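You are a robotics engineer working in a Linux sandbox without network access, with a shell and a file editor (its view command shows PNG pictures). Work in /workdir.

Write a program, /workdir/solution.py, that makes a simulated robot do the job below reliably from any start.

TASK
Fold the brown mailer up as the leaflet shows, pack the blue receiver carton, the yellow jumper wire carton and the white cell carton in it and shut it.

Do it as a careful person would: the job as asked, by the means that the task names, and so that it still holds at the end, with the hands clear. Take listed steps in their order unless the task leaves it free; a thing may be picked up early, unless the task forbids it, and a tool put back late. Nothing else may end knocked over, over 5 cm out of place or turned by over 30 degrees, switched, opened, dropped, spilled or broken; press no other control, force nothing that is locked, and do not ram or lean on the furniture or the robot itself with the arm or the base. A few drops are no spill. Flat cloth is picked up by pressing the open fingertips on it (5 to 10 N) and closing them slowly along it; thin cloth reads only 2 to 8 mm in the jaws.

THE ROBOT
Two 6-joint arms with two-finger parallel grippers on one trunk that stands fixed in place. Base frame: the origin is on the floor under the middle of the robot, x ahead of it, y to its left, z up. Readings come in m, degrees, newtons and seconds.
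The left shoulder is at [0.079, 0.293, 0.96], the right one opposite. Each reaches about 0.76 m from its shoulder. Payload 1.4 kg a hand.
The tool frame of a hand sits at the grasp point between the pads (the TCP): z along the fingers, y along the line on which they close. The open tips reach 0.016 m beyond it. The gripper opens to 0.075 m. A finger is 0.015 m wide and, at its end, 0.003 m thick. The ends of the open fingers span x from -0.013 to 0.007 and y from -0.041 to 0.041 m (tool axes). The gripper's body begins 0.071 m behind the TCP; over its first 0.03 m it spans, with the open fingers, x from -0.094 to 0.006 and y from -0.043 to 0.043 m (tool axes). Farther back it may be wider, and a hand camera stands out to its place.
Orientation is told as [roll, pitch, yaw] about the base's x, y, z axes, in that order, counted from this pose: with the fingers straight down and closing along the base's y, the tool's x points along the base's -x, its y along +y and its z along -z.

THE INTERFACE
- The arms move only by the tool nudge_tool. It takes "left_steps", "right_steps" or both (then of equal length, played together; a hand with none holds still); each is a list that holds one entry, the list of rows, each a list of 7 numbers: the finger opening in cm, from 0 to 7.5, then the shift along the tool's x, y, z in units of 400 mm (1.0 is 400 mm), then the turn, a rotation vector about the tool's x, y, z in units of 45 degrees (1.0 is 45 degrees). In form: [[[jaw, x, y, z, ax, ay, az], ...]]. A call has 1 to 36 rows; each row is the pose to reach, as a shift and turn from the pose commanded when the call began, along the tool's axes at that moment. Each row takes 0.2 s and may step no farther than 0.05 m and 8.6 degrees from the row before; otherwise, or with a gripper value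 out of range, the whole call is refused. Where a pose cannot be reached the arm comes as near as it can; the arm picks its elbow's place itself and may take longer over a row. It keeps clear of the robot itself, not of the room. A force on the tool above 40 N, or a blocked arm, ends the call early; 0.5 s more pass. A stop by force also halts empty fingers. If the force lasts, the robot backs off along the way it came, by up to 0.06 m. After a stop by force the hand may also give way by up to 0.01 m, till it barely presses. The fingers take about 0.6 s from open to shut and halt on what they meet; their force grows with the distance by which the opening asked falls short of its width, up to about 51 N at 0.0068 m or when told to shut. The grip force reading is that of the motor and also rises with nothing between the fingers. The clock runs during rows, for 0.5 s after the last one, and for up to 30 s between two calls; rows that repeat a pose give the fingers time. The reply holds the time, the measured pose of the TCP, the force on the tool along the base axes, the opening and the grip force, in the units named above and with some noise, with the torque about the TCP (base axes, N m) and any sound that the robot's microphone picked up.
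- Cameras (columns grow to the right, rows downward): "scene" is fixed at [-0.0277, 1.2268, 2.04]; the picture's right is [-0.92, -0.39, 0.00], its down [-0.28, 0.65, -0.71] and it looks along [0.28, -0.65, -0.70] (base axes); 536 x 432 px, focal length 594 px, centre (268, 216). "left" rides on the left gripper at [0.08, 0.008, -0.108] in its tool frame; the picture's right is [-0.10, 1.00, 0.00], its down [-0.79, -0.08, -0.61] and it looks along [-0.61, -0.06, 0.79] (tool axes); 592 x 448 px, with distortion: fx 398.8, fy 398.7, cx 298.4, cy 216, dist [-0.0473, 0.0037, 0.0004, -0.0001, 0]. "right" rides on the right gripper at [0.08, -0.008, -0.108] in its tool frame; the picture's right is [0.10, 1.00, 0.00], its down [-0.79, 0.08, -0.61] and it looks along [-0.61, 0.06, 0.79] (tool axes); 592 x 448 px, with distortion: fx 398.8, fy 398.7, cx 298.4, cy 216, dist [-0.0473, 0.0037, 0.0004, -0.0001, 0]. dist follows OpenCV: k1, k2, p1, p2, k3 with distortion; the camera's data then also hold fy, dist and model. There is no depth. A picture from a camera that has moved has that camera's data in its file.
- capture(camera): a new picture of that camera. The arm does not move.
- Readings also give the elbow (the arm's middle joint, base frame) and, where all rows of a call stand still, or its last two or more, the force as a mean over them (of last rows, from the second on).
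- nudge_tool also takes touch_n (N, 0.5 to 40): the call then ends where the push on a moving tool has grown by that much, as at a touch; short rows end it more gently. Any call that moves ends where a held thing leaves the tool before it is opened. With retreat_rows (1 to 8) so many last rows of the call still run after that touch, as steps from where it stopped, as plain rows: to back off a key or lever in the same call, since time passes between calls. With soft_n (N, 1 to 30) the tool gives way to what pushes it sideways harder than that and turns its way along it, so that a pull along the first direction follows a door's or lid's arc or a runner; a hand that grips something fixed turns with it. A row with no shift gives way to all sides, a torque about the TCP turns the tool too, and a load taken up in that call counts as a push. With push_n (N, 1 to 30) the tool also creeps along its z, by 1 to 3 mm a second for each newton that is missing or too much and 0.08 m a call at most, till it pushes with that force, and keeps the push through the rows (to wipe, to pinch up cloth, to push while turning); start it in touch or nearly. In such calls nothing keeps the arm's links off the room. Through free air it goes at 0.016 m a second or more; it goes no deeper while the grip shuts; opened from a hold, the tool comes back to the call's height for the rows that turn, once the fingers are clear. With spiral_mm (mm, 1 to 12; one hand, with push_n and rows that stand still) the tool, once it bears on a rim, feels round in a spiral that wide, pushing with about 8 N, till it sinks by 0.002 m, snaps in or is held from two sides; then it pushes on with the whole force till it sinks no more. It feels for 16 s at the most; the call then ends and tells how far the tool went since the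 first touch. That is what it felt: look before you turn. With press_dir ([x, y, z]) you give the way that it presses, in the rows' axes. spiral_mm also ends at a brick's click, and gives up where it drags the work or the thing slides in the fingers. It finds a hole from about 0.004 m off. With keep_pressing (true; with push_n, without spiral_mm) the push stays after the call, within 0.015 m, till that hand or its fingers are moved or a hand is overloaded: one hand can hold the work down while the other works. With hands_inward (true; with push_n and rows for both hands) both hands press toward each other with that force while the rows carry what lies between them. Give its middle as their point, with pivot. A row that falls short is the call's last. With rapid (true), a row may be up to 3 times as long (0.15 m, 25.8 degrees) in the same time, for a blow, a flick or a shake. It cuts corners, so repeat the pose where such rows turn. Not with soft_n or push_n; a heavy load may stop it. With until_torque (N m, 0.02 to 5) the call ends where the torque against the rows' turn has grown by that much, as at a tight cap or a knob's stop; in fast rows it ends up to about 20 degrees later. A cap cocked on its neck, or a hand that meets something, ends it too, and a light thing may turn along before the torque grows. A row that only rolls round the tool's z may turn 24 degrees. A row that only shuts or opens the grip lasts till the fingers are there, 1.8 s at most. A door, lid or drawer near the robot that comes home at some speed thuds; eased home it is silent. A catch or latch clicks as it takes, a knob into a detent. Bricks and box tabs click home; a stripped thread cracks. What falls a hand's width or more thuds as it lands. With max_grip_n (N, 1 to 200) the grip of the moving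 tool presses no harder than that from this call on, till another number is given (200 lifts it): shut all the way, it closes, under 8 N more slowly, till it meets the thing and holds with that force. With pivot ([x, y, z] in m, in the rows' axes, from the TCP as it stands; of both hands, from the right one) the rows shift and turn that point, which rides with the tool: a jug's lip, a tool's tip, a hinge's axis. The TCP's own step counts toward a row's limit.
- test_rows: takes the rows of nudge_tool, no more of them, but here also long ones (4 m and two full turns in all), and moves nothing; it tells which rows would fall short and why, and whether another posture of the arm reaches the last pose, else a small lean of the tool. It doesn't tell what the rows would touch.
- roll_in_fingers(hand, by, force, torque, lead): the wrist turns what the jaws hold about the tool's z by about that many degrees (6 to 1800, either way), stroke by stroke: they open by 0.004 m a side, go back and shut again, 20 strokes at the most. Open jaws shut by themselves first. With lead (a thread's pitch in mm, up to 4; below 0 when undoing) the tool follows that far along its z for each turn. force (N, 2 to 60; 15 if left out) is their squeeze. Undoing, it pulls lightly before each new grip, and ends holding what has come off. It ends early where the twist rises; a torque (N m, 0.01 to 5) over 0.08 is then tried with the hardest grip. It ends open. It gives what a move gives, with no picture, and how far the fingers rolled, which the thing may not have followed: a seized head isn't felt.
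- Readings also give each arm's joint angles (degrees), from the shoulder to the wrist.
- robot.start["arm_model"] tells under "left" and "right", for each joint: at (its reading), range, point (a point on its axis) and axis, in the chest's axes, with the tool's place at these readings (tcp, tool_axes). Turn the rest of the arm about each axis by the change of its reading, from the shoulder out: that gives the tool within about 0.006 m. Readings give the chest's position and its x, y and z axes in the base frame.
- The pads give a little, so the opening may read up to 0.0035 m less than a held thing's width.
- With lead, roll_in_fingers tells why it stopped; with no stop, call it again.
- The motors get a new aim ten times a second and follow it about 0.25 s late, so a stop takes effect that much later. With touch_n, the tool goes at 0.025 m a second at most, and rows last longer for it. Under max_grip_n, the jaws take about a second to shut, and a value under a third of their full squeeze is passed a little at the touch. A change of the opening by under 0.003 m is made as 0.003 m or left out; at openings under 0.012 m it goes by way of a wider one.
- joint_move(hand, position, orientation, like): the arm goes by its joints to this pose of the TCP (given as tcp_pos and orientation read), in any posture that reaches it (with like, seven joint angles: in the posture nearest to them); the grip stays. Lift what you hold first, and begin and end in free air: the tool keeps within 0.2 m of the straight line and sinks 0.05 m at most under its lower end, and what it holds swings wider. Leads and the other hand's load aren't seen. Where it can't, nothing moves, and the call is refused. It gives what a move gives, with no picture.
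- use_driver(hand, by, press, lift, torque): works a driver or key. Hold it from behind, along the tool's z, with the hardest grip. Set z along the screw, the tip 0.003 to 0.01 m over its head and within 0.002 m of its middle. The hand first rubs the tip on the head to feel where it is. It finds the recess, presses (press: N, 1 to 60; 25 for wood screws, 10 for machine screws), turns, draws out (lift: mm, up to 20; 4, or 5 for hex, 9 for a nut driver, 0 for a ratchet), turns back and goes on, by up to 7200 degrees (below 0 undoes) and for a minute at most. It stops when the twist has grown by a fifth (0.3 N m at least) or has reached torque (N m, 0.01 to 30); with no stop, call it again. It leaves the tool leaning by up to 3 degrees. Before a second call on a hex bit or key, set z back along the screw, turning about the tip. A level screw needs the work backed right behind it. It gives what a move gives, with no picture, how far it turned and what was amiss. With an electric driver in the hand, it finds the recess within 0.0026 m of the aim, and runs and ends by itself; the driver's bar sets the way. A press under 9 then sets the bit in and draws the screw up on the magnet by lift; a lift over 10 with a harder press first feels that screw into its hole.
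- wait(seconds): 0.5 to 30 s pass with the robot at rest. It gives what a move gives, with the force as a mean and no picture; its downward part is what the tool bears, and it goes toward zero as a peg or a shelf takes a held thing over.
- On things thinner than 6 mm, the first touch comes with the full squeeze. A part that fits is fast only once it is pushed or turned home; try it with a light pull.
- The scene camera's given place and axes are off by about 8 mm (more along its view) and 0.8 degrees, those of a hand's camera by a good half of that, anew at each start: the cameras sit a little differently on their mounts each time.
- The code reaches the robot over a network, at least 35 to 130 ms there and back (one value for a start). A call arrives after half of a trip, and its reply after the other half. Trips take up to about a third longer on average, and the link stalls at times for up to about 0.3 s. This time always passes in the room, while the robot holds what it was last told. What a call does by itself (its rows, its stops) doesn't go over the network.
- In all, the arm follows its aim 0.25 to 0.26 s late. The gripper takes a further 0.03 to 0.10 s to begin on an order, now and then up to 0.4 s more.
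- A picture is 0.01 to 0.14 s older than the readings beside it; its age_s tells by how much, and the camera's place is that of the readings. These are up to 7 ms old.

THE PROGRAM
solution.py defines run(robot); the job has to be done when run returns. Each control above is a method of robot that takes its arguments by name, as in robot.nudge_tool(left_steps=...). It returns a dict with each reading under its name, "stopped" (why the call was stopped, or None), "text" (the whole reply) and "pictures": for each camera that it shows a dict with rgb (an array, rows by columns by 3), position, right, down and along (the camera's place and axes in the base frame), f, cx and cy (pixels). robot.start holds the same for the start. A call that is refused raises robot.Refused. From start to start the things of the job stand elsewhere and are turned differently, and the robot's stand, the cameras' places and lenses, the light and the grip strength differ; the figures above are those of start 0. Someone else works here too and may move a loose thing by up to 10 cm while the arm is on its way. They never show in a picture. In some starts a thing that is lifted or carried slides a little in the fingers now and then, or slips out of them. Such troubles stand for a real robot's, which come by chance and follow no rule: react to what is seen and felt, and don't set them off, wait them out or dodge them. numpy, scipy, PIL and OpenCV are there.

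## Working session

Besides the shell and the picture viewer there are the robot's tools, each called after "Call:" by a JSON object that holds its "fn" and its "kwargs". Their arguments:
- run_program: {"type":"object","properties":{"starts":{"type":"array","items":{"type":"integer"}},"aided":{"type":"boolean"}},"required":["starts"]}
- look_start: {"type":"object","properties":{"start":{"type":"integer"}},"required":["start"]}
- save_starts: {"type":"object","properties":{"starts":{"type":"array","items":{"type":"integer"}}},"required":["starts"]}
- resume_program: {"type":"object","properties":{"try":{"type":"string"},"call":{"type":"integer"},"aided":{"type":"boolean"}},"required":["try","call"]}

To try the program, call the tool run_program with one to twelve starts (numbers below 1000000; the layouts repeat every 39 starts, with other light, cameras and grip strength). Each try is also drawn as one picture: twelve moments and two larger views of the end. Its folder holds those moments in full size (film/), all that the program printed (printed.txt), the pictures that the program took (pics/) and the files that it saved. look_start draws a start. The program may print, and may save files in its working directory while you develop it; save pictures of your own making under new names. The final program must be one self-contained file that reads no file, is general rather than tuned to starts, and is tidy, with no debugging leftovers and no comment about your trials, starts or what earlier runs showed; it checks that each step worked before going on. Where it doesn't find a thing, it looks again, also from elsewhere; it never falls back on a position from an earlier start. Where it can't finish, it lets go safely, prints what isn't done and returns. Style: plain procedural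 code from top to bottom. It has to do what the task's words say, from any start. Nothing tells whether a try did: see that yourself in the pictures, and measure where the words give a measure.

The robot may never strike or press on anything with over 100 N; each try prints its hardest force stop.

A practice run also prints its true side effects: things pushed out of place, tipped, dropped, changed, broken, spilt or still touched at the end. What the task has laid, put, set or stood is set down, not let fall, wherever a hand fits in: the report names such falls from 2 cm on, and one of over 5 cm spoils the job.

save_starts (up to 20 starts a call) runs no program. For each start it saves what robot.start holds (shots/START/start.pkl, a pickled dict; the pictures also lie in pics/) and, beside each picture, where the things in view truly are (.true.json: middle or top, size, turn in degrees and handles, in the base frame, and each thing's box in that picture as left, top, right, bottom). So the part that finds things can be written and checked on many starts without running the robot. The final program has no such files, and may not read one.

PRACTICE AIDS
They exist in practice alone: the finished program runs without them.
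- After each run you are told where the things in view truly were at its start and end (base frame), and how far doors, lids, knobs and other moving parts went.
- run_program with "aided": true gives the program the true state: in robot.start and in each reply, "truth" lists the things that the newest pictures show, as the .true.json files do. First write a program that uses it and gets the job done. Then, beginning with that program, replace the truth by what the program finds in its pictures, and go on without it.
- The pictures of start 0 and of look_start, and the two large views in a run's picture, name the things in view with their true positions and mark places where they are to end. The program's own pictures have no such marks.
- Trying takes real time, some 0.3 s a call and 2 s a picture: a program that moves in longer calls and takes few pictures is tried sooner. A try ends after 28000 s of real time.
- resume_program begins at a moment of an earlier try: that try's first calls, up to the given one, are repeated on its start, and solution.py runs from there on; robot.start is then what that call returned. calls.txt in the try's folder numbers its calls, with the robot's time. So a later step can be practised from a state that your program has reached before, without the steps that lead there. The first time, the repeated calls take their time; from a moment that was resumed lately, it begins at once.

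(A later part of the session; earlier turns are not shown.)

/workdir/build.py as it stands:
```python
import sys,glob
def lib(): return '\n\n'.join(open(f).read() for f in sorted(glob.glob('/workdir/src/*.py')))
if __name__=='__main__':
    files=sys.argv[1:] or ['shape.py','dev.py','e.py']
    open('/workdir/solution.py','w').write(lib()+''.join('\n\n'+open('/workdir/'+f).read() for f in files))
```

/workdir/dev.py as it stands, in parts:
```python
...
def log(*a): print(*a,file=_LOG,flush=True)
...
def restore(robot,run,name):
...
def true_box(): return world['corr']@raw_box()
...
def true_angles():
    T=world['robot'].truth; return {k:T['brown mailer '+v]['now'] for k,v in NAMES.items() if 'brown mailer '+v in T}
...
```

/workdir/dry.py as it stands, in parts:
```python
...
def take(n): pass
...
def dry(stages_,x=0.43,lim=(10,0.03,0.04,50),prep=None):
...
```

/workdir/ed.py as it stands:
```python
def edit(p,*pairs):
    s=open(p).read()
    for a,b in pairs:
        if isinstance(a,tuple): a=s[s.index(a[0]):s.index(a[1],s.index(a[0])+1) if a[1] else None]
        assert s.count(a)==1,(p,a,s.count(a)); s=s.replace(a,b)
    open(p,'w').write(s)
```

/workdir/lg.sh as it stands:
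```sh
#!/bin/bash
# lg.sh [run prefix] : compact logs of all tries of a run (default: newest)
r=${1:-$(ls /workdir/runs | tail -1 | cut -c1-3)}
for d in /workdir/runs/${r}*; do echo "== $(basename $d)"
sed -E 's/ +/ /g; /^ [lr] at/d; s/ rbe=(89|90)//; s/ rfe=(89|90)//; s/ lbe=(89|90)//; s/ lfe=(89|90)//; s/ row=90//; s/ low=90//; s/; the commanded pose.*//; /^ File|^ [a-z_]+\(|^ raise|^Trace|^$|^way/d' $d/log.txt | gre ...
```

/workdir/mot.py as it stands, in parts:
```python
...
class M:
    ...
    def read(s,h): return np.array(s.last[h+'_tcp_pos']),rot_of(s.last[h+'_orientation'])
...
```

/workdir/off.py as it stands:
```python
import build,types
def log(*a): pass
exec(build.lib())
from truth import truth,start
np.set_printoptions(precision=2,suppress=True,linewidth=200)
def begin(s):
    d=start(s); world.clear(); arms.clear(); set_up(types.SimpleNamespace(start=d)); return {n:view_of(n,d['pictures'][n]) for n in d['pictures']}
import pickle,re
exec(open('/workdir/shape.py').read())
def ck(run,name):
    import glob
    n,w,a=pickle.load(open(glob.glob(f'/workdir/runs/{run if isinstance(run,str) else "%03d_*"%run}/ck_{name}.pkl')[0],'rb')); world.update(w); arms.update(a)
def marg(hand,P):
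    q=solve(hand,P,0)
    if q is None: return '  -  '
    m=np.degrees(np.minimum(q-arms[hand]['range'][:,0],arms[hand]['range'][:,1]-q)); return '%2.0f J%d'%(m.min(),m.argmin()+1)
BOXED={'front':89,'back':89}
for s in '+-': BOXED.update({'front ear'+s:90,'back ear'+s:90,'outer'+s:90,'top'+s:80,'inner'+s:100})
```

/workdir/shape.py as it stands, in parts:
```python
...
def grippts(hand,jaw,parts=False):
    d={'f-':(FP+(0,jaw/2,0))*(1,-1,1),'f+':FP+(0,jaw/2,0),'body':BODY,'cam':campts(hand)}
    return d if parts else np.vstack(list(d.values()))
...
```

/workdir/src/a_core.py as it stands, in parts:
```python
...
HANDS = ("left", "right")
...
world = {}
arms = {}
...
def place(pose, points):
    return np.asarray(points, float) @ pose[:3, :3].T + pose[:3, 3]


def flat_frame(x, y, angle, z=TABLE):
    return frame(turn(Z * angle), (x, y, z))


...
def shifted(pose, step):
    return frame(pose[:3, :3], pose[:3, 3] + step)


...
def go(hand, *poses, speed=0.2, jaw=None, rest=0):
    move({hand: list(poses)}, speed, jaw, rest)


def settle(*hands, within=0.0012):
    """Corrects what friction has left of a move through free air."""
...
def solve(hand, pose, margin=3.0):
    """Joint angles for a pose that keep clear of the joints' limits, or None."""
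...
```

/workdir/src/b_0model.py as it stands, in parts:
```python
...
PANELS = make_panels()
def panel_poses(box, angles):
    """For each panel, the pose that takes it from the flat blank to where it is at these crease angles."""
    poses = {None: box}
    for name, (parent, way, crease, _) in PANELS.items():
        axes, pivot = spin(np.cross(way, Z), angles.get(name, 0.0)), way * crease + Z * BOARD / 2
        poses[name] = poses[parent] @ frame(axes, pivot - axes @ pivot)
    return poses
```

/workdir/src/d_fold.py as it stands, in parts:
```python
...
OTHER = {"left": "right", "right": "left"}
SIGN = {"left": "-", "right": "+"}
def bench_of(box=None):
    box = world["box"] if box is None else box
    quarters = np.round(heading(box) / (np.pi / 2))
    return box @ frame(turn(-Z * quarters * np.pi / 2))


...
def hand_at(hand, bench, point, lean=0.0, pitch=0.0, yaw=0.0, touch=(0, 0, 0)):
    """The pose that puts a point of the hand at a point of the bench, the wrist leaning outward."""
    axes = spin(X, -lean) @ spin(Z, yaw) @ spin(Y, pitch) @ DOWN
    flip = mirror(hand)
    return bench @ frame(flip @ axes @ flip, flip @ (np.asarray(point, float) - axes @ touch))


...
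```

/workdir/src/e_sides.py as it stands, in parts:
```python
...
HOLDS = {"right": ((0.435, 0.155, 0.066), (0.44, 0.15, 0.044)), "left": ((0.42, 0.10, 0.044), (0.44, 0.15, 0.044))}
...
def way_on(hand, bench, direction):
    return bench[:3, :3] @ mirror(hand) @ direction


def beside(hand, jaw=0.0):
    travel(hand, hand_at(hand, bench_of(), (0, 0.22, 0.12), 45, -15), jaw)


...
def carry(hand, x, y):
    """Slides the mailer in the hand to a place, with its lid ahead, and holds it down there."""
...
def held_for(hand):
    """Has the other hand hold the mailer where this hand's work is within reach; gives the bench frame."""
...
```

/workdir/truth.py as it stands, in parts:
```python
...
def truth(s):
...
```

```bash
cd /workdir && cat > e.py <<'EOF'
@guarded
def run(robot):
    restore(robot,'099','ears+'); hand='right'
    def at(ahead, out=0.072):
        return hand_at(hand, bench, (ahead, out, 0.034), 66, 3, 0, (0.0065, 0, 0))
    def bw(t): take('scene'); take('left'); log(t,true_angles()['back'],true_angles()['back ear+'],true_angles()['lid'],world['robot'].truth['brown mailer']['tilt'],np.round((true_box()-world['box'])[:2,3]*1000,1))
    x, y = world["place"]
    def slide(hand,x,y,lift,speed):
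        box, target = world["box"], flat_frame(x, y, -np.pi / 2)
        grip = np.linalg.inv(box) @ arms[hand]["goal"]
        go(hand, shifted(box@grip,lift*Z), rest=2); bw(' unloaded')
        go(hand, shifted(target @ grip, lift * Z), speed=speed, rest=1); bw(' slid')
        settle(hand); bw(' settled')
        go(hand, target @ grip, (target @ grip, -8 * Z), speed=0.03, rest=2); bw(' pressed')
        world.update(box=target, place=np.array([x, y]))
    for lift,speed in ((0.0,0.02),(0.004,0.06),(-0.003,0.03)):
        carry(OTHER[hand], x - 0.035, y - 0.015)
        bench = bench_of()
        beside(hand)
        go(hand, hand_at(hand, bench, (0.02, 0.19, 0.09), 50, -10), at(0.085, 0.16), at(0.085), jaw=0.0, rest=1)
        settle(hand)
        go(hand, at(0.062), (at(0.055), way_on(hand, bench, (-2, 0, 0))), speed=0.03, rest=2); bw('push')
        go(hand, at(0.07), at(0.075, 0.10), speed=0.03)
        go(hand, at(0.075, 0.16), hand_at(hand, bench, (0.02, 0.20, 0.09), 30, -5)); bw('away')
        slide(OTHER[hand], x, y,lift,speed)
EOF
python3 build.py
```

```text
(no output)
```

Call:
{"fn": "resume_program", "kwargs": {"try": "099_start0", "call": 268, "aided": true}}

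```text
start 0: the program ran to its end; ended at 765 s after 81 calls; force stops 0; side effects: spares box front is still touched; picture: runs/101_start0/film.png
truly, at the start (base frame, m): brown mailer middle [0.346, 0.169, 0.741], turned -72.0 degrees; blue receiver carton middle [0.528, -0.089, 0.748], turned 163.0 degrees; brown mailer inside top [0.35, 0.17, 0.743], turned -72.0 degrees; yellow jumper wire carton middle [0.264, -0.093, 0.748], turned -56.0 degrees; white cell carton middle [0.419, -0.162, 0.749], turned 62.0 degrees; brown mailer back wall middle [0.428, 0.195, 0.741], turned to -0.0 degrees (shut 90.0, open 0.0); brown mailer front wall middle [0.265, 0.143, 0.741], turned to 0.0 degrees (shut 90.0, open 0.0); brown mailer left outer wall middle [0.309, 0.286, 0.741], turned to -0.0 degrees (shut 90.0, open 0.0); brown mailer left back ear middle [0.392, 0.301, 0.741], turned to 0.0 degrees (shut 90.0, open 0.0); brown mailer right outer wall middle [0.383, 0.052, 0.741], turned to -0.0 degrees (shut 90.0, open 0.0); brown mailer right back ear middle [0.46, 0.089, 0.741], turned to 0.0 degrees (shut 90.0, open 0.0); brown mailer left front ear middle [0.232, 0.25, 0.741], turned to -0.0 degrees (shut 90.0, open 0.0); brown mailer right front ear middle [0.3, 0.038, 0.741], turned to -0.0 degrees (shut 90.0, open 0.0); brown mailer left wall top middle [0.298, 0.319, 0.741], turned to 0.0 degrees (shut 90.0, open 0.0); brown mailer lid middle [0.508, 0.221, 0.741], turned to -0.0 degrees (shut 90.0, open 0.0); brown mailer right wall top middle [0.394, 0.019, 0.741], turned to 0.0 degrees (shut 90.0, open 0.0)
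truly, at the end (base frame, m): brown mailer middle [0.43, 0.149, 0.742], turned -92.0 degrees; blue receiver carton middle [0.537, -0.141, 0.748], turned 157.0 degrees; brown mailer inside top [0.434, 0.149, 0.743], turned -92.0 degrees; yellow jumper wire carton middle [0.257, -0.121, 0.748], turned -56.0 degrees; white cell carton middle [0.419, -0.162, 0.749], turned 62.0 degrees; brown mailer left front ear middle [0.379, 0.262, 0.772], turned to -0.9 degrees (shut 90.0, open 0.0); brown mailer front wall middle [0.375, 0.151, 0.773], turned to 88.0 degrees (shut 90.0, open 0.0); brown mailer left outer wall middle [0.435, 0.271, 0.743], turned to 0.7 degrees (shut 90.0, open 0.0); brown mailer right inner wall middle [0.423, -0.042, 0.742], turned to -0.1 degrees (shut 90.0, open 0.0); brown mailer left wall top middle [0.436, 0.306, 0.743], turned to -0.1 degrees (shut 90.0, open 0.0); brown mailer right wall top middle [0.425, -0.008, 0.742], turned to 0.1 degrees (shut 90.0, open 0.0); brown mailer left back ear middle [0.496, 0.257, 0.772], turned to -10.8 degrees (shut 90.0, open 0.0); brown mailer back wall middle [0.487, 0.147, 0.773], turned to 85.0 degrees (shut 90.0, open 0.0); brown mailer right lid wing middle [0.491, 0.043, 0.857], turned to -1.1 degrees (shut 90.0, open 0.0); brown mailer left inner wall middle [0.438, 0.34, 0.744], turned to -0.1 degrees (shut 90.0, open 0.0); brown mailer right outer wall middle [0.426, 0.027, 0.742], turned to 0.3 degrees (shut 90.0, open 0.0)
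truly, parts that move: brown mailer back wall turns from 90 (shut) to 0 (open) degrees: -0 at the start, -0 to 92.6 on the way, 85 at the end; brown mailer front wall turns from 90 (shut) to 0 (open) degrees: 0 at the start, 0 to 88.9 on the way, 88 at the end; brown mailer left outer wall turns from 90 (shut) to 0 (open) degrees: -0 at the start, -0 to 0.7 on the way, 0.7 at the end; brown mailer left back ear turns from 90 (shut) to 0 (open) degrees: 0 at the start, -10.8 to 0 on the way, -10.8 at the end; brown mailer right outer wall turns from 90 (shut) to 0 (open) degrees: -0 at the start, -0 to 0.4 on the way, 0.3 at the end; brown mailer right back ear turns from 90 (shut) to 0 (open) degrees: 0 at the start, 0 to 98.3 on the way, 98.2 at the end; brown mailer left front ear turns from 90 (shut) to 0 (open) degrees: -0 at the start, -1 to -0 on the way, -0.9 at the end; brown mailer right front ear turns from 90 (shut) to 0 (open) degrees: -0 at the start, -0 to 91.2 on the way, 91.1 at the end
```

```bash
cd /workdir && ./lg.sh
```

```text
== 101_start0
restored 268 0.6
push 92.6 98.2 -0.4 0 [ 2.1 -0. ]
away 86.9 98.2 -0.4 0 [ 1.9 -0. ]
 unloaded 86.9 98.2 -0.4 0 [ 1.9 -0. ]
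 slid 83.4 98.2 -0.4 1 [34.6 11.3]
 settled 83.4 98.2 -0.4 1 [34.6 11.3]
 pressed 83.4 98.2 -0.4 0 [34.2 11.3]
push 91.2 98.2 -0.4 0 [-0.9 -0.9]
away 86.9 98.2 -0.4 0 [-0.9 -0.9]
 unloaded 85.8 98.2 -0.4 3 [-1.9 -0.1]
 slid 84.8 98.2 -0.4 3 [36.6 12.1]
 settled 84.3 98.2 -0.4 3 [34.6 11.9]
 pressed 84.1 98.2 -0.4 0 [33.8 12.1]
push 92.6 98.2 -0.4 0 [-0.3 -0.7]
away 86.9 98.2 -0.4 0 [-0.3 -0.7]
 unloaded 86.9 98.2 -0.4 0 [-0.3 -0.7]
 slid 86.2 98.2 -0.4 1 [34. 9.1]
 settled 85.6 98.2 -0.4 0 [34. 10.3]
 pressed 85.0 98.2 -0.4 0 [34.2 12.3]
```

```bash
cd /workdir && cat > o30.py <<'EOF'
exec(open('dry.py').read().split("if __name__")[0])
import sys
def rbw(hand):
    def at(ahead, out=0.072):
        return hand_at(hand, bench, (ahead, out, 0.034), 66, PITCH, 0, (0.0065, 0, 0))
    bench=held_for(hand)
    beside(hand)
    go(hand, hand_at(hand, bench, (0.02, 0.19, 0.09), 50, -10), at(0.085, 0.16), at(0.085), jaw=0.0, rest=1)
    settle(hand)
    go(hand, at(0.062), (at(0.055), way_on(hand, bench, (-2, 0, 0))), speed=0.03, rest=2)
    go(hand, at(0.07), at(0.075, 0.10), speed=0.03)
    go(hand, at(0.075, 0.16), hand_at(hand, bench, (0.02, 0.20, 0.09), 30, -5))
    world["angles"]["back"] = 87.0
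def prep():
    world['box']=flat_frame(0.43,0.13,-np.pi/2); world['angles'].update(back=80,front=85)
print('as is'); dry(['right','left'],prep=prep)
right_back_wall=rbw; H0=dict(HOLDS)
for dx,dy,PITCH in ((0,0,3),(0,0,-8),(-0.02,-0.01,-3),(-0.035,-0.015,3)):
    for h in HANDS: HOLDS[h]=((H0[h][0][0]+dx,H0[h][0][1]+dy,H0[h][0][2]),H0[h][1])
    print('--',dx,dy,PITCH); dry(['right','left'],prep=prep)
EOF
python3 o30.py
```

```text
as is
left/fold_back_ear/fold_flap E=47 l
[]
-- 0 0 3
right/fold_side/rbw E=39 r
left/fold_back_ear/fold_flap E=47 l
[]
-- 0 0 -8
left/fold_back_ear/fold_flap E=47 l
[]
-- -0.02 -0.01 -3
right/fold_front_ear/fold_flap x=0.028 r
left/fold_front_ear/fold_flap x=0.012 l
[]
-- -0.035 -0.015 3
right/fold_front_ear/fold_flap x=0.013 r
left/fold_front_ear/fold_flap x=-0.003 l
left/fold_side/latch x=0.023 l
[]
2:- Mailer = roll-end tuck-top. Leaflet: 1 flat; 2 front+back walls up; 3 ears in; 4 outer side walls up; 5 inner walls rolled down, tabs in slots; 6 wings+tuck folded; 7 lid shut, wings and tuck INSIDE.
3-- table z=0.74, board 3mm. Blank frame (mm; x to 'right', y toward lid): base 181x108; hinges: front y=-54, back y=54, lid y=117.2, tuck y=222;
4-  outer wall x=90.9, wall top 153.9, inner 160.6 (ends ~222); ears x=87.3; wings x=79.3. inside target 137x81 centred (0,4).
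5-- blank centre x .31-.54,y -.05-.27, lid dir -134..126 deg. cartons (blue 42x62x17, yellow 38x70x16, white 36x50x18) right of it, y -.25...05, x .2-.74
--
--
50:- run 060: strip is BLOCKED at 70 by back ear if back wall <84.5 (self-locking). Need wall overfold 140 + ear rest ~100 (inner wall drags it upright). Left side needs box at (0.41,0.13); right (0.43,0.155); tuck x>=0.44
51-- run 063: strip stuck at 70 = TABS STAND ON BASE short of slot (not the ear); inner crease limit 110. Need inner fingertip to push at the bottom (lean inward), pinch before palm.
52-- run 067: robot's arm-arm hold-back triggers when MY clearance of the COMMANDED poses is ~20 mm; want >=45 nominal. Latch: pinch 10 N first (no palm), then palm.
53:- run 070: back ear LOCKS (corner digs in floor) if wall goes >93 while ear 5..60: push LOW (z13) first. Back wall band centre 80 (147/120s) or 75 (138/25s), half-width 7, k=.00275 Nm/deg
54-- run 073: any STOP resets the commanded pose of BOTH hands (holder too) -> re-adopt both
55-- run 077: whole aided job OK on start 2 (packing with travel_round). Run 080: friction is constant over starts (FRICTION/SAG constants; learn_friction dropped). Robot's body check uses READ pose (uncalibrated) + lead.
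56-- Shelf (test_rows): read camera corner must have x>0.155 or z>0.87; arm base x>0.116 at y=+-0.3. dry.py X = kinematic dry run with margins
```

```bash
cd /workdir && cat src/b_0model.py shape.py && cat > o31.py <<'EOF'
exec(open('off.py').read())
begin(2)
for hand in HANDS:
  x,y,_=HOLDS[hand][0]
  for dx,dy in ((0,0),(0.008,0.006 if hand=='right' else -0.006)):
    world['box']=flat_frame(x+dx,y+dy,-np.pi/2); bench=bench_of()
    poses=panel_poses(world['box'],{'back':88,'front':88,'back ear+':95,'back ear-':95})
    for lean in (66,60):
      for pitch in (3,0,-3,-6,-8):
        at=lambda ahead,out=0.072: hand_at(hand, bench, (ahead, out, 0.034), lean, pitch, 0, (0.0065, 0, 0))
        E=[solve(hand,p,0.5) for p in (at(0.085),at(0.075),at(0.055))]
        P=place(at(0.055),grippts(hand,0.0)); n='wing'+SIGN[hand]; o=PANELS[n][3]
        L=place(np.linalg.inv(poses[n]),P); ins=np.array([cv2.pointPolygonTest(np.float32(o),(float(a),float(b)),True) for a,b in L[:,:2]])
        sel=ins>-0.005
        print(hand,dx,lean,pitch,[None if q is None else round(np.degrees(q[2])) for q in E],np.round(1000*L[sel,2].max(),1) if sel.any() else None, round(ins.max()*1000))
EOF
python3 o31.py
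```

```text
# -------------------------------------------------------------- the mailer
# Its frame: the middle of the base's underside, x to the right wall, y to the lid. Each panel is told as it
# lies in the flat blank: the panel it hangs on, the way that leads away from that, the crease's distance
# from the middle, and its corners in mm. Panels that come in pairs end in "+" and "-".

def both_halves(half):
    return half + [(-x, y) for x, y in half[::-1]]


def make_panels():
    middle = {
        "base": (None, Y, 0, both_halves([(90.9, -54), (90.9, 54)])),
        "front": ("base", -Y, 54, both_halves([(0, -106.6), (7, -109.6), (10, -116.6), (87.3, -116.6), (87.3, -54)])),
        "back": ("base", Y, 54, both_halves([(87.3, 54), (87.3, 117.2)])),
        "lid": ("back", Y, 117.2, both_halves([(79.3, 117.2), (79.3, 222)])),
        "tuck": ("lid", Y, 222, both_halves([(76, 222), (76, 265), (71, 277), (60, 281.5)]))}
    paired = {
        "front ear": ("front", 87.3, [(87.3, -114.8), (111, -113.5), (135.6, -100), (135.6, -61), (132, -58), (87.3, -58)]),
        "back ear": ("back", 87.3, [(87.3, 58), (132, 58), (135.6, 61), (135.6, 100), (111, 113.5), (87.3, 114.8)]),
        "wing": ("lid", 79.3, [(79.3, 118), (90, 120), (101, 125.5), (111, 133), (122, 146), (133, 164), (133, 196),
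                               (79.3, 216)]),
        "outer": ("base", 90.9, [(90.9, -55.5), (153.9, -55.5), (153.9, 55.5), (90.9, 55.5)]),
        "top": ("outer", 153.9, [(153.9, -52.3), (160.6, -52.3), (160.6, 52.3), (153.9, 52.3)]),
        "inner": ("top", 160.6, [(160.6, -52), (220.3, -48.3), (220.3, 48.3), (160.6, 52)])}
    panels = {name: (parent, way, crease / 1000, np.array(corners) / 1000)
              for name, (parent, way, crease, corners) in middle.items()}
    for sign, side in (("+", 1), ("-", -1)):
        for name, (parent, crease, corners) in paired.items():
            panels[name + sign] = (parent + sign if parent in paired else parent, side * X, crease / 1000,
                                   np.array(corners[::side]) * (side, 1) / 1000)
    return panels


PANELS = make_panels()


def panel_poses(box, angles):
    """For each panel, the pose that takes it from the flat blank to where it is at these crease angles."""
    poses = {None: box}
    for name, (parent, way, crease, _) in PANELS.items():
        axes, pivot = spin(np.cross(way, Z), angles.get(name, 0.0)), way * crease + Z * BOARD / 2
        poses[name] = poses[parent] @ frame(axes, pivot - axes @ pivot)
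    return poses
# offline shape model of the arms (needs the library's names)
from scipy.spatial import cKDTree
PROF=np.array([(0,-5,2),(13,-16,4),(25,-27,6),(35,-36,9.5),(50,-50,16),(60,-63,21),(66,-78,24),(71,-94,26),(88,-94,26)])/1000
def boxpts(lo,hi,s=0.008):
    g=[np.linspace(a,b,max(2,int(np.ceil((b-a)/s))+1)) for a,b in zip(lo,hi)]
    P=np.stack(np.meshgrid(*g,indexing='ij'),-1).reshape(-1,3)
    return P[((P==lo)|(P==hi)).any(1)]
def cylpts(c,axis,r,a,b,s=0.01):
    axis=unit(axis);u=unit(np.cross(axis,X if abs(axis[0])<0.9 else Y));v=np.cross(axis,u);out=[]
    for t in np.linspace(a,b,max(2,int(abs(b-a)/s)+1)):
        for rr in ([r] if a<t<b else np.linspace(r,0.003,3)):
            w=np.linspace(0,2*np.pi,max(4,int(2*np.pi*rr/s)),endpoint=False); out.append(c+t*axis+rr*(np.outer(np.cos(w),u)+np.outer(np.sin(w),v)))
    return np.vstack(out)
def fingerpts(s=0.004):
    out=[]
    for h in np.arange(0,0.0881,s):
        xb=np.interp(h,PROF[:,0],PROF[:,1]);t=np.interp(h,PROF[:,0],PROF[:,2])
        for x in np.linspace(xb,0.0065,int((0.0065-xb)/(s*1.5))+2):
            for y in (np.linspace(0,t,int(t/s)+2) if x in(xb,0.0065) else (0,t)): out.append((x,y,-h))
    return np.array(out)
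FP=fingerpts()
BODY=np.vstack([boxpts((-0.094,-0.043,-0.107),(0.008,0.043,-0.083)),cylpts(np.array([-0.044,0,0]),Z,0.029,-0.205,-0.107),boxpts((-0.092,-0.015,-0.13),(-0.072,0.015,-0.107))])
def campts(hand): 
    y=-0.008*SIDE[hand]; return np.vstack([boxpts((-0.016,y-0.004,-0.143),(0.08,y+0.004,-0.135)),boxpts((0.072,y-0.014,-0.152),(0.104,y+0.014,-0.12))])
def grippts(hand,jaw,parts=False):
    d={'f-':(FP+(0,jaw/2,0))*(1,-1,1),'f+':FP+(0,jaw/2,0),'body':BODY,'cam':campts(hand)}
    return d if parts else np.vstack(list(d.values()))
def armpts(hand,q,jaw):
    P,L,T=chain(hand,q); d={k:place(T,v) for k,v in grippts(hand,jaw,True).items()}
    w5=place(T,(-0.044,0,-0.185))
    d['m5']=cylpts(w5,P[4]-w5,0.033,0.03,0.10); d['m4']=cylpts(P[3],L[3],0.032,-0.036,0.036)
    up=np.cross(L[2],unit(P[3]-P[2]))
    d['fore']=cylpts(P[3],P[2]-P[3],0.034,0.0,np.linalg.norm(P[3]-P[2]),0.015)
    d['upper']=cylpts(P[1],P[2]-P[1],0.036,0.0,np.linalg.norm(P[2]-P[1])+0.03,0.02)
    return d
def clearance(ql,jl,qr,jr):
    A=armpts('left',ql,jl);Bq=armpts('right',qr,jr)
    la=np.concatenate([[k]*len(v) for k,v in A.items()]);lb=np.concatenate([[k]*len(v) for k,v in Bq.items()])
    d,i=cKDTree(np.vstack(list(Bq.values()))).query(np.vstack(list(A.values())),distance_upper_bound=0.12);k=d.argmin()
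    return (d[k],la[k],lb[i[k]]) if d[k]<1 else (0.12,'','')
def ik(hand,pose):
    b=np.radians(bearing(hand,pose[:3,3])); best=None
    for q6 in (0,1.5,-1.5):
        q,m=inverse(hand,pose,np.array([b,0.6,1.6,0.9,1.57,q6]))
        if m<1e-4: return q
    return None
def panel_dist(P,box,angles):
    out={}
    for name,T in panel_poses(box,angles).items():
        if name is None: continue
        L=(P-T[:3,3])@T[:3,:3]; C=PANELS[name][3]; a=C; b=np.roll(C,-1,0); d=b-a
        t=np.clip(((L[:,None,:2]-a)*d).sum(-1)/((d*d).sum(-1)+1e-12),0,1); e=np.linalg.norm(L[:,None,:2]-a-t[...,None]*d,axis=-1).min(1)
        cross=((a[:,1]>L[:,None,1])!=(b[:,1]>L[:,None,1]))&(L[:,None,0]<a[:,0]+(L[:,None,1]-a[:,1])*d[:,0]/(d[:,1]+1e-12))
        e=np.where(cross.sum(1)%2==1,0,e); h=np.abs(L[:,2]-0.0015)-0.0015
        D=np.where(e>0,np.hypot(e,np.maximum(h,0)),h); out[name]=(D.min(),D.argmin())
    return out
def near(hand,pose,jaw,box,angles,within=0.012,other=None):
    q=ik(hand,pose)
    if q is None: return 'UNREACHABLE'
    d=armpts(hand,q,jaw); d.pop('upper'); P=np.vstack(list(d.values())); lab=np.concatenate([[k]*len(v) for k,v in d.items()]); Lp=place(np.linalg.inv(pose),P)
    s=' '.join(f"{n}:{v*1000:.0f}({lab[i]}{-Lp[i,2]*1000:.0f})" for n,(v,i) in panel_dist(P,box,angles).items() if v<within)
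    if P[:,2].min()<TABLE+within: s+=f' table:{(P[:,2].min()-TABLE)*1000:.0f}({lab[P[:,2].argmin()]})'
    lo=P[P[:,2]<0.9]
    if len(lo) and lo[:,0].min()<0.19: s+=f' shelf x={lo[:,0].min():.3f}'
    m=np.degrees(np.minimum(q-arms[hand]['range'][:,0],arms[hand]['range'][:,1]-q))
    if m.min()<12: s+=f' J{m.argmin()+1} margin {m.min():.0f}'
    if other is not None:
        oh='left' if hand=='right' else 'right'; qo=ik(oh,other)
        c=clearance(q,jaw,qo,0) if hand=='left' else clearance(qo,0,q,jaw)
        if c[0]<0.05: s+=f' ARMS {c[0]*1000:.0f} {c[1]}/{c[2]}'
    return s
left 0 66 3 [34, 44, 57] 1.3 5
left 0 66 0 [49, 56, 67] 5.8 2
left 0 66 -3 [61, 66, 75] 10.6 0
left 0 66 -6 [70, 74, 82] 15.3 0
left 0 66 -8 [76, 80, 87] 18.4 0
left 0 60 3 [42, 50, 62] 1.5 14
left 0 60 0 [54, 60, 70] 6.2 11
left 0 60 -3 [64, 69, 77] 11.3 10
left 0 60 -6 [72, 76, 84] 16.5 10
left 0 60 -8 [77, 81, 88] 19.9 10
left 0.008 66 3 [24, 38, 54] 1.3 5
left 0.008 66 0 [45, 53, 64] 5.8 2
left 0.008 66 -3 [58, 63, 73] 10.6 0
left 0.008 66 -6 [68, 72, 80] 15.3 0
left 0.008 66 -8 [73, 77, 85] 18.4 0
left 0.008 60 3 [36, 45, 59] 1.5 14
left 0.008 60 0 [50, 56, 67] 6.2 11
left 0.008 60 -3 [60, 66, 75] 11.3 10
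left 0.008 60 -6 [69, 74, 82] 16.5 10
left 0.008 60 -8 [74, 78, 86] 19.9 10
right 0 66 3 [40, 48, 61] 1.3 5
right 0 66 0 [51, 57, 68] 5.8 2
right 0 66 -3 [59, 64, 73] 10.6 0
right 0 66 -6 [66, 70, 79] 15.3 0
right 0 66 -8 [70, 74, 82] 18.4 0
right 0 60 3 [31, 42, 56] 1.5 14
right 0 60 0 [45, 52, 64] 6.2 11
right 0 60 -3 [55, 60, 70] 11.3 10
right 0 60 -6 [62, 67, 76] 16.5 10
right 0 60 -8 [67, 71, 79] 19.9 10
right 0.008 66 3 [29, 40, 55] 1.3 5
right 0.008 66 0 [44, 51, 63] 5.8 2
right 0.008 66 -3 [54, 59, 69] 10.6 0
right 0.008 66 -6 [61, 66, 74] 15.3 0
right 0.008 66 -8 [65, 70, 78] 18.4 0
right 0.008 60 3 [None, 31, 50] 1.5 14
right 0.008 60 0 [36, 45, 58] 6.2 11
right 0.008 60 -3 [48, 55, 65] 11.3 10
right 0.008 60 -6 [57, 62, 71] 16.5 10
right 0.008 60 -8 [62, 66, 75] 19.9 10
```

```bash
cd /workdir && sed -i 's/for lean in (66,60):/for lean in (70,):/; s/(3,0,-3,-6,-8)/(0,-2,-4)/; s/out=0.072/out=0.075/' o31.py && python3 o31.py && python3 - <<'EOF'
from ed import edit
edit('src/e_sides.py',
('''    def at(ahead, out=0.072):
        return hand_at(hand, bench, (ahead, out, 0.034), 66, 3, 0, (0.0065, 0, 0))

    held_for(hand)
    x, y = world["place"]
    carry(OTHER[hand], x - 0.035, y - 0.015)
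    bench = bench_of()
''','''    def at(ahead, out=0.075):
        return hand_at(hand, bench, (ahead, out, 0.034), 70, -2, 0, (0.0065, 0, 0))

    bench = held_for(hand)
'''),
('''    world["angles"]["back"] = 87.0
    carry(OTHER[hand], x, y)
''','''    world["angles"]["back"] = 87.0
'''))
EOF
python3 dry.py 0.43
```

```text
left 0 70 0 [44, 51, 63] None -7
left 0 70 -2 [53, 59, 69] None -9
left 0 70 -4 [61, 66, 75] None -9
left 0.008 70 0 [39, 47, 60] None -7
left 0.008 70 -2 [50, 56, 67] None -9
left 0.008 70 -4 [58, 64, 73] None -9
right 0 70 0 [55, 60, 70] None -7
right 0 70 -2 [60, 65, 74] None -9
right 0 70 -4 [64, 69, 77] None -9
right 0.008 70 0 [48, 55, 65] None -7
right 0.008 70 -2 [54, 60, 69] None -9
right 0.008 70 -4 [59, 64, 73] None -9Traceback (most recent call last):
  File "/workdir/dry.py", line 68, in <module>
    if __name__=='__main__': dry(STAGES[2:],float(sys.argv[1]))
                             ~~~^^^^^^^^^^^^^^^^^^^^^^^^^^^^^^^
  File "/workdir/dry.py", line 59, in dry
    for s in stages_: globals()['stage_'+s]()
                      ~~~~~~~~~~~~~~~~~~~~~^^
  File "<string>", line 2098, in stage_shut
  File "<string>", line 1114, in work
Unfinished: the mailer's panel 'lid' doesn't stay folded
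```

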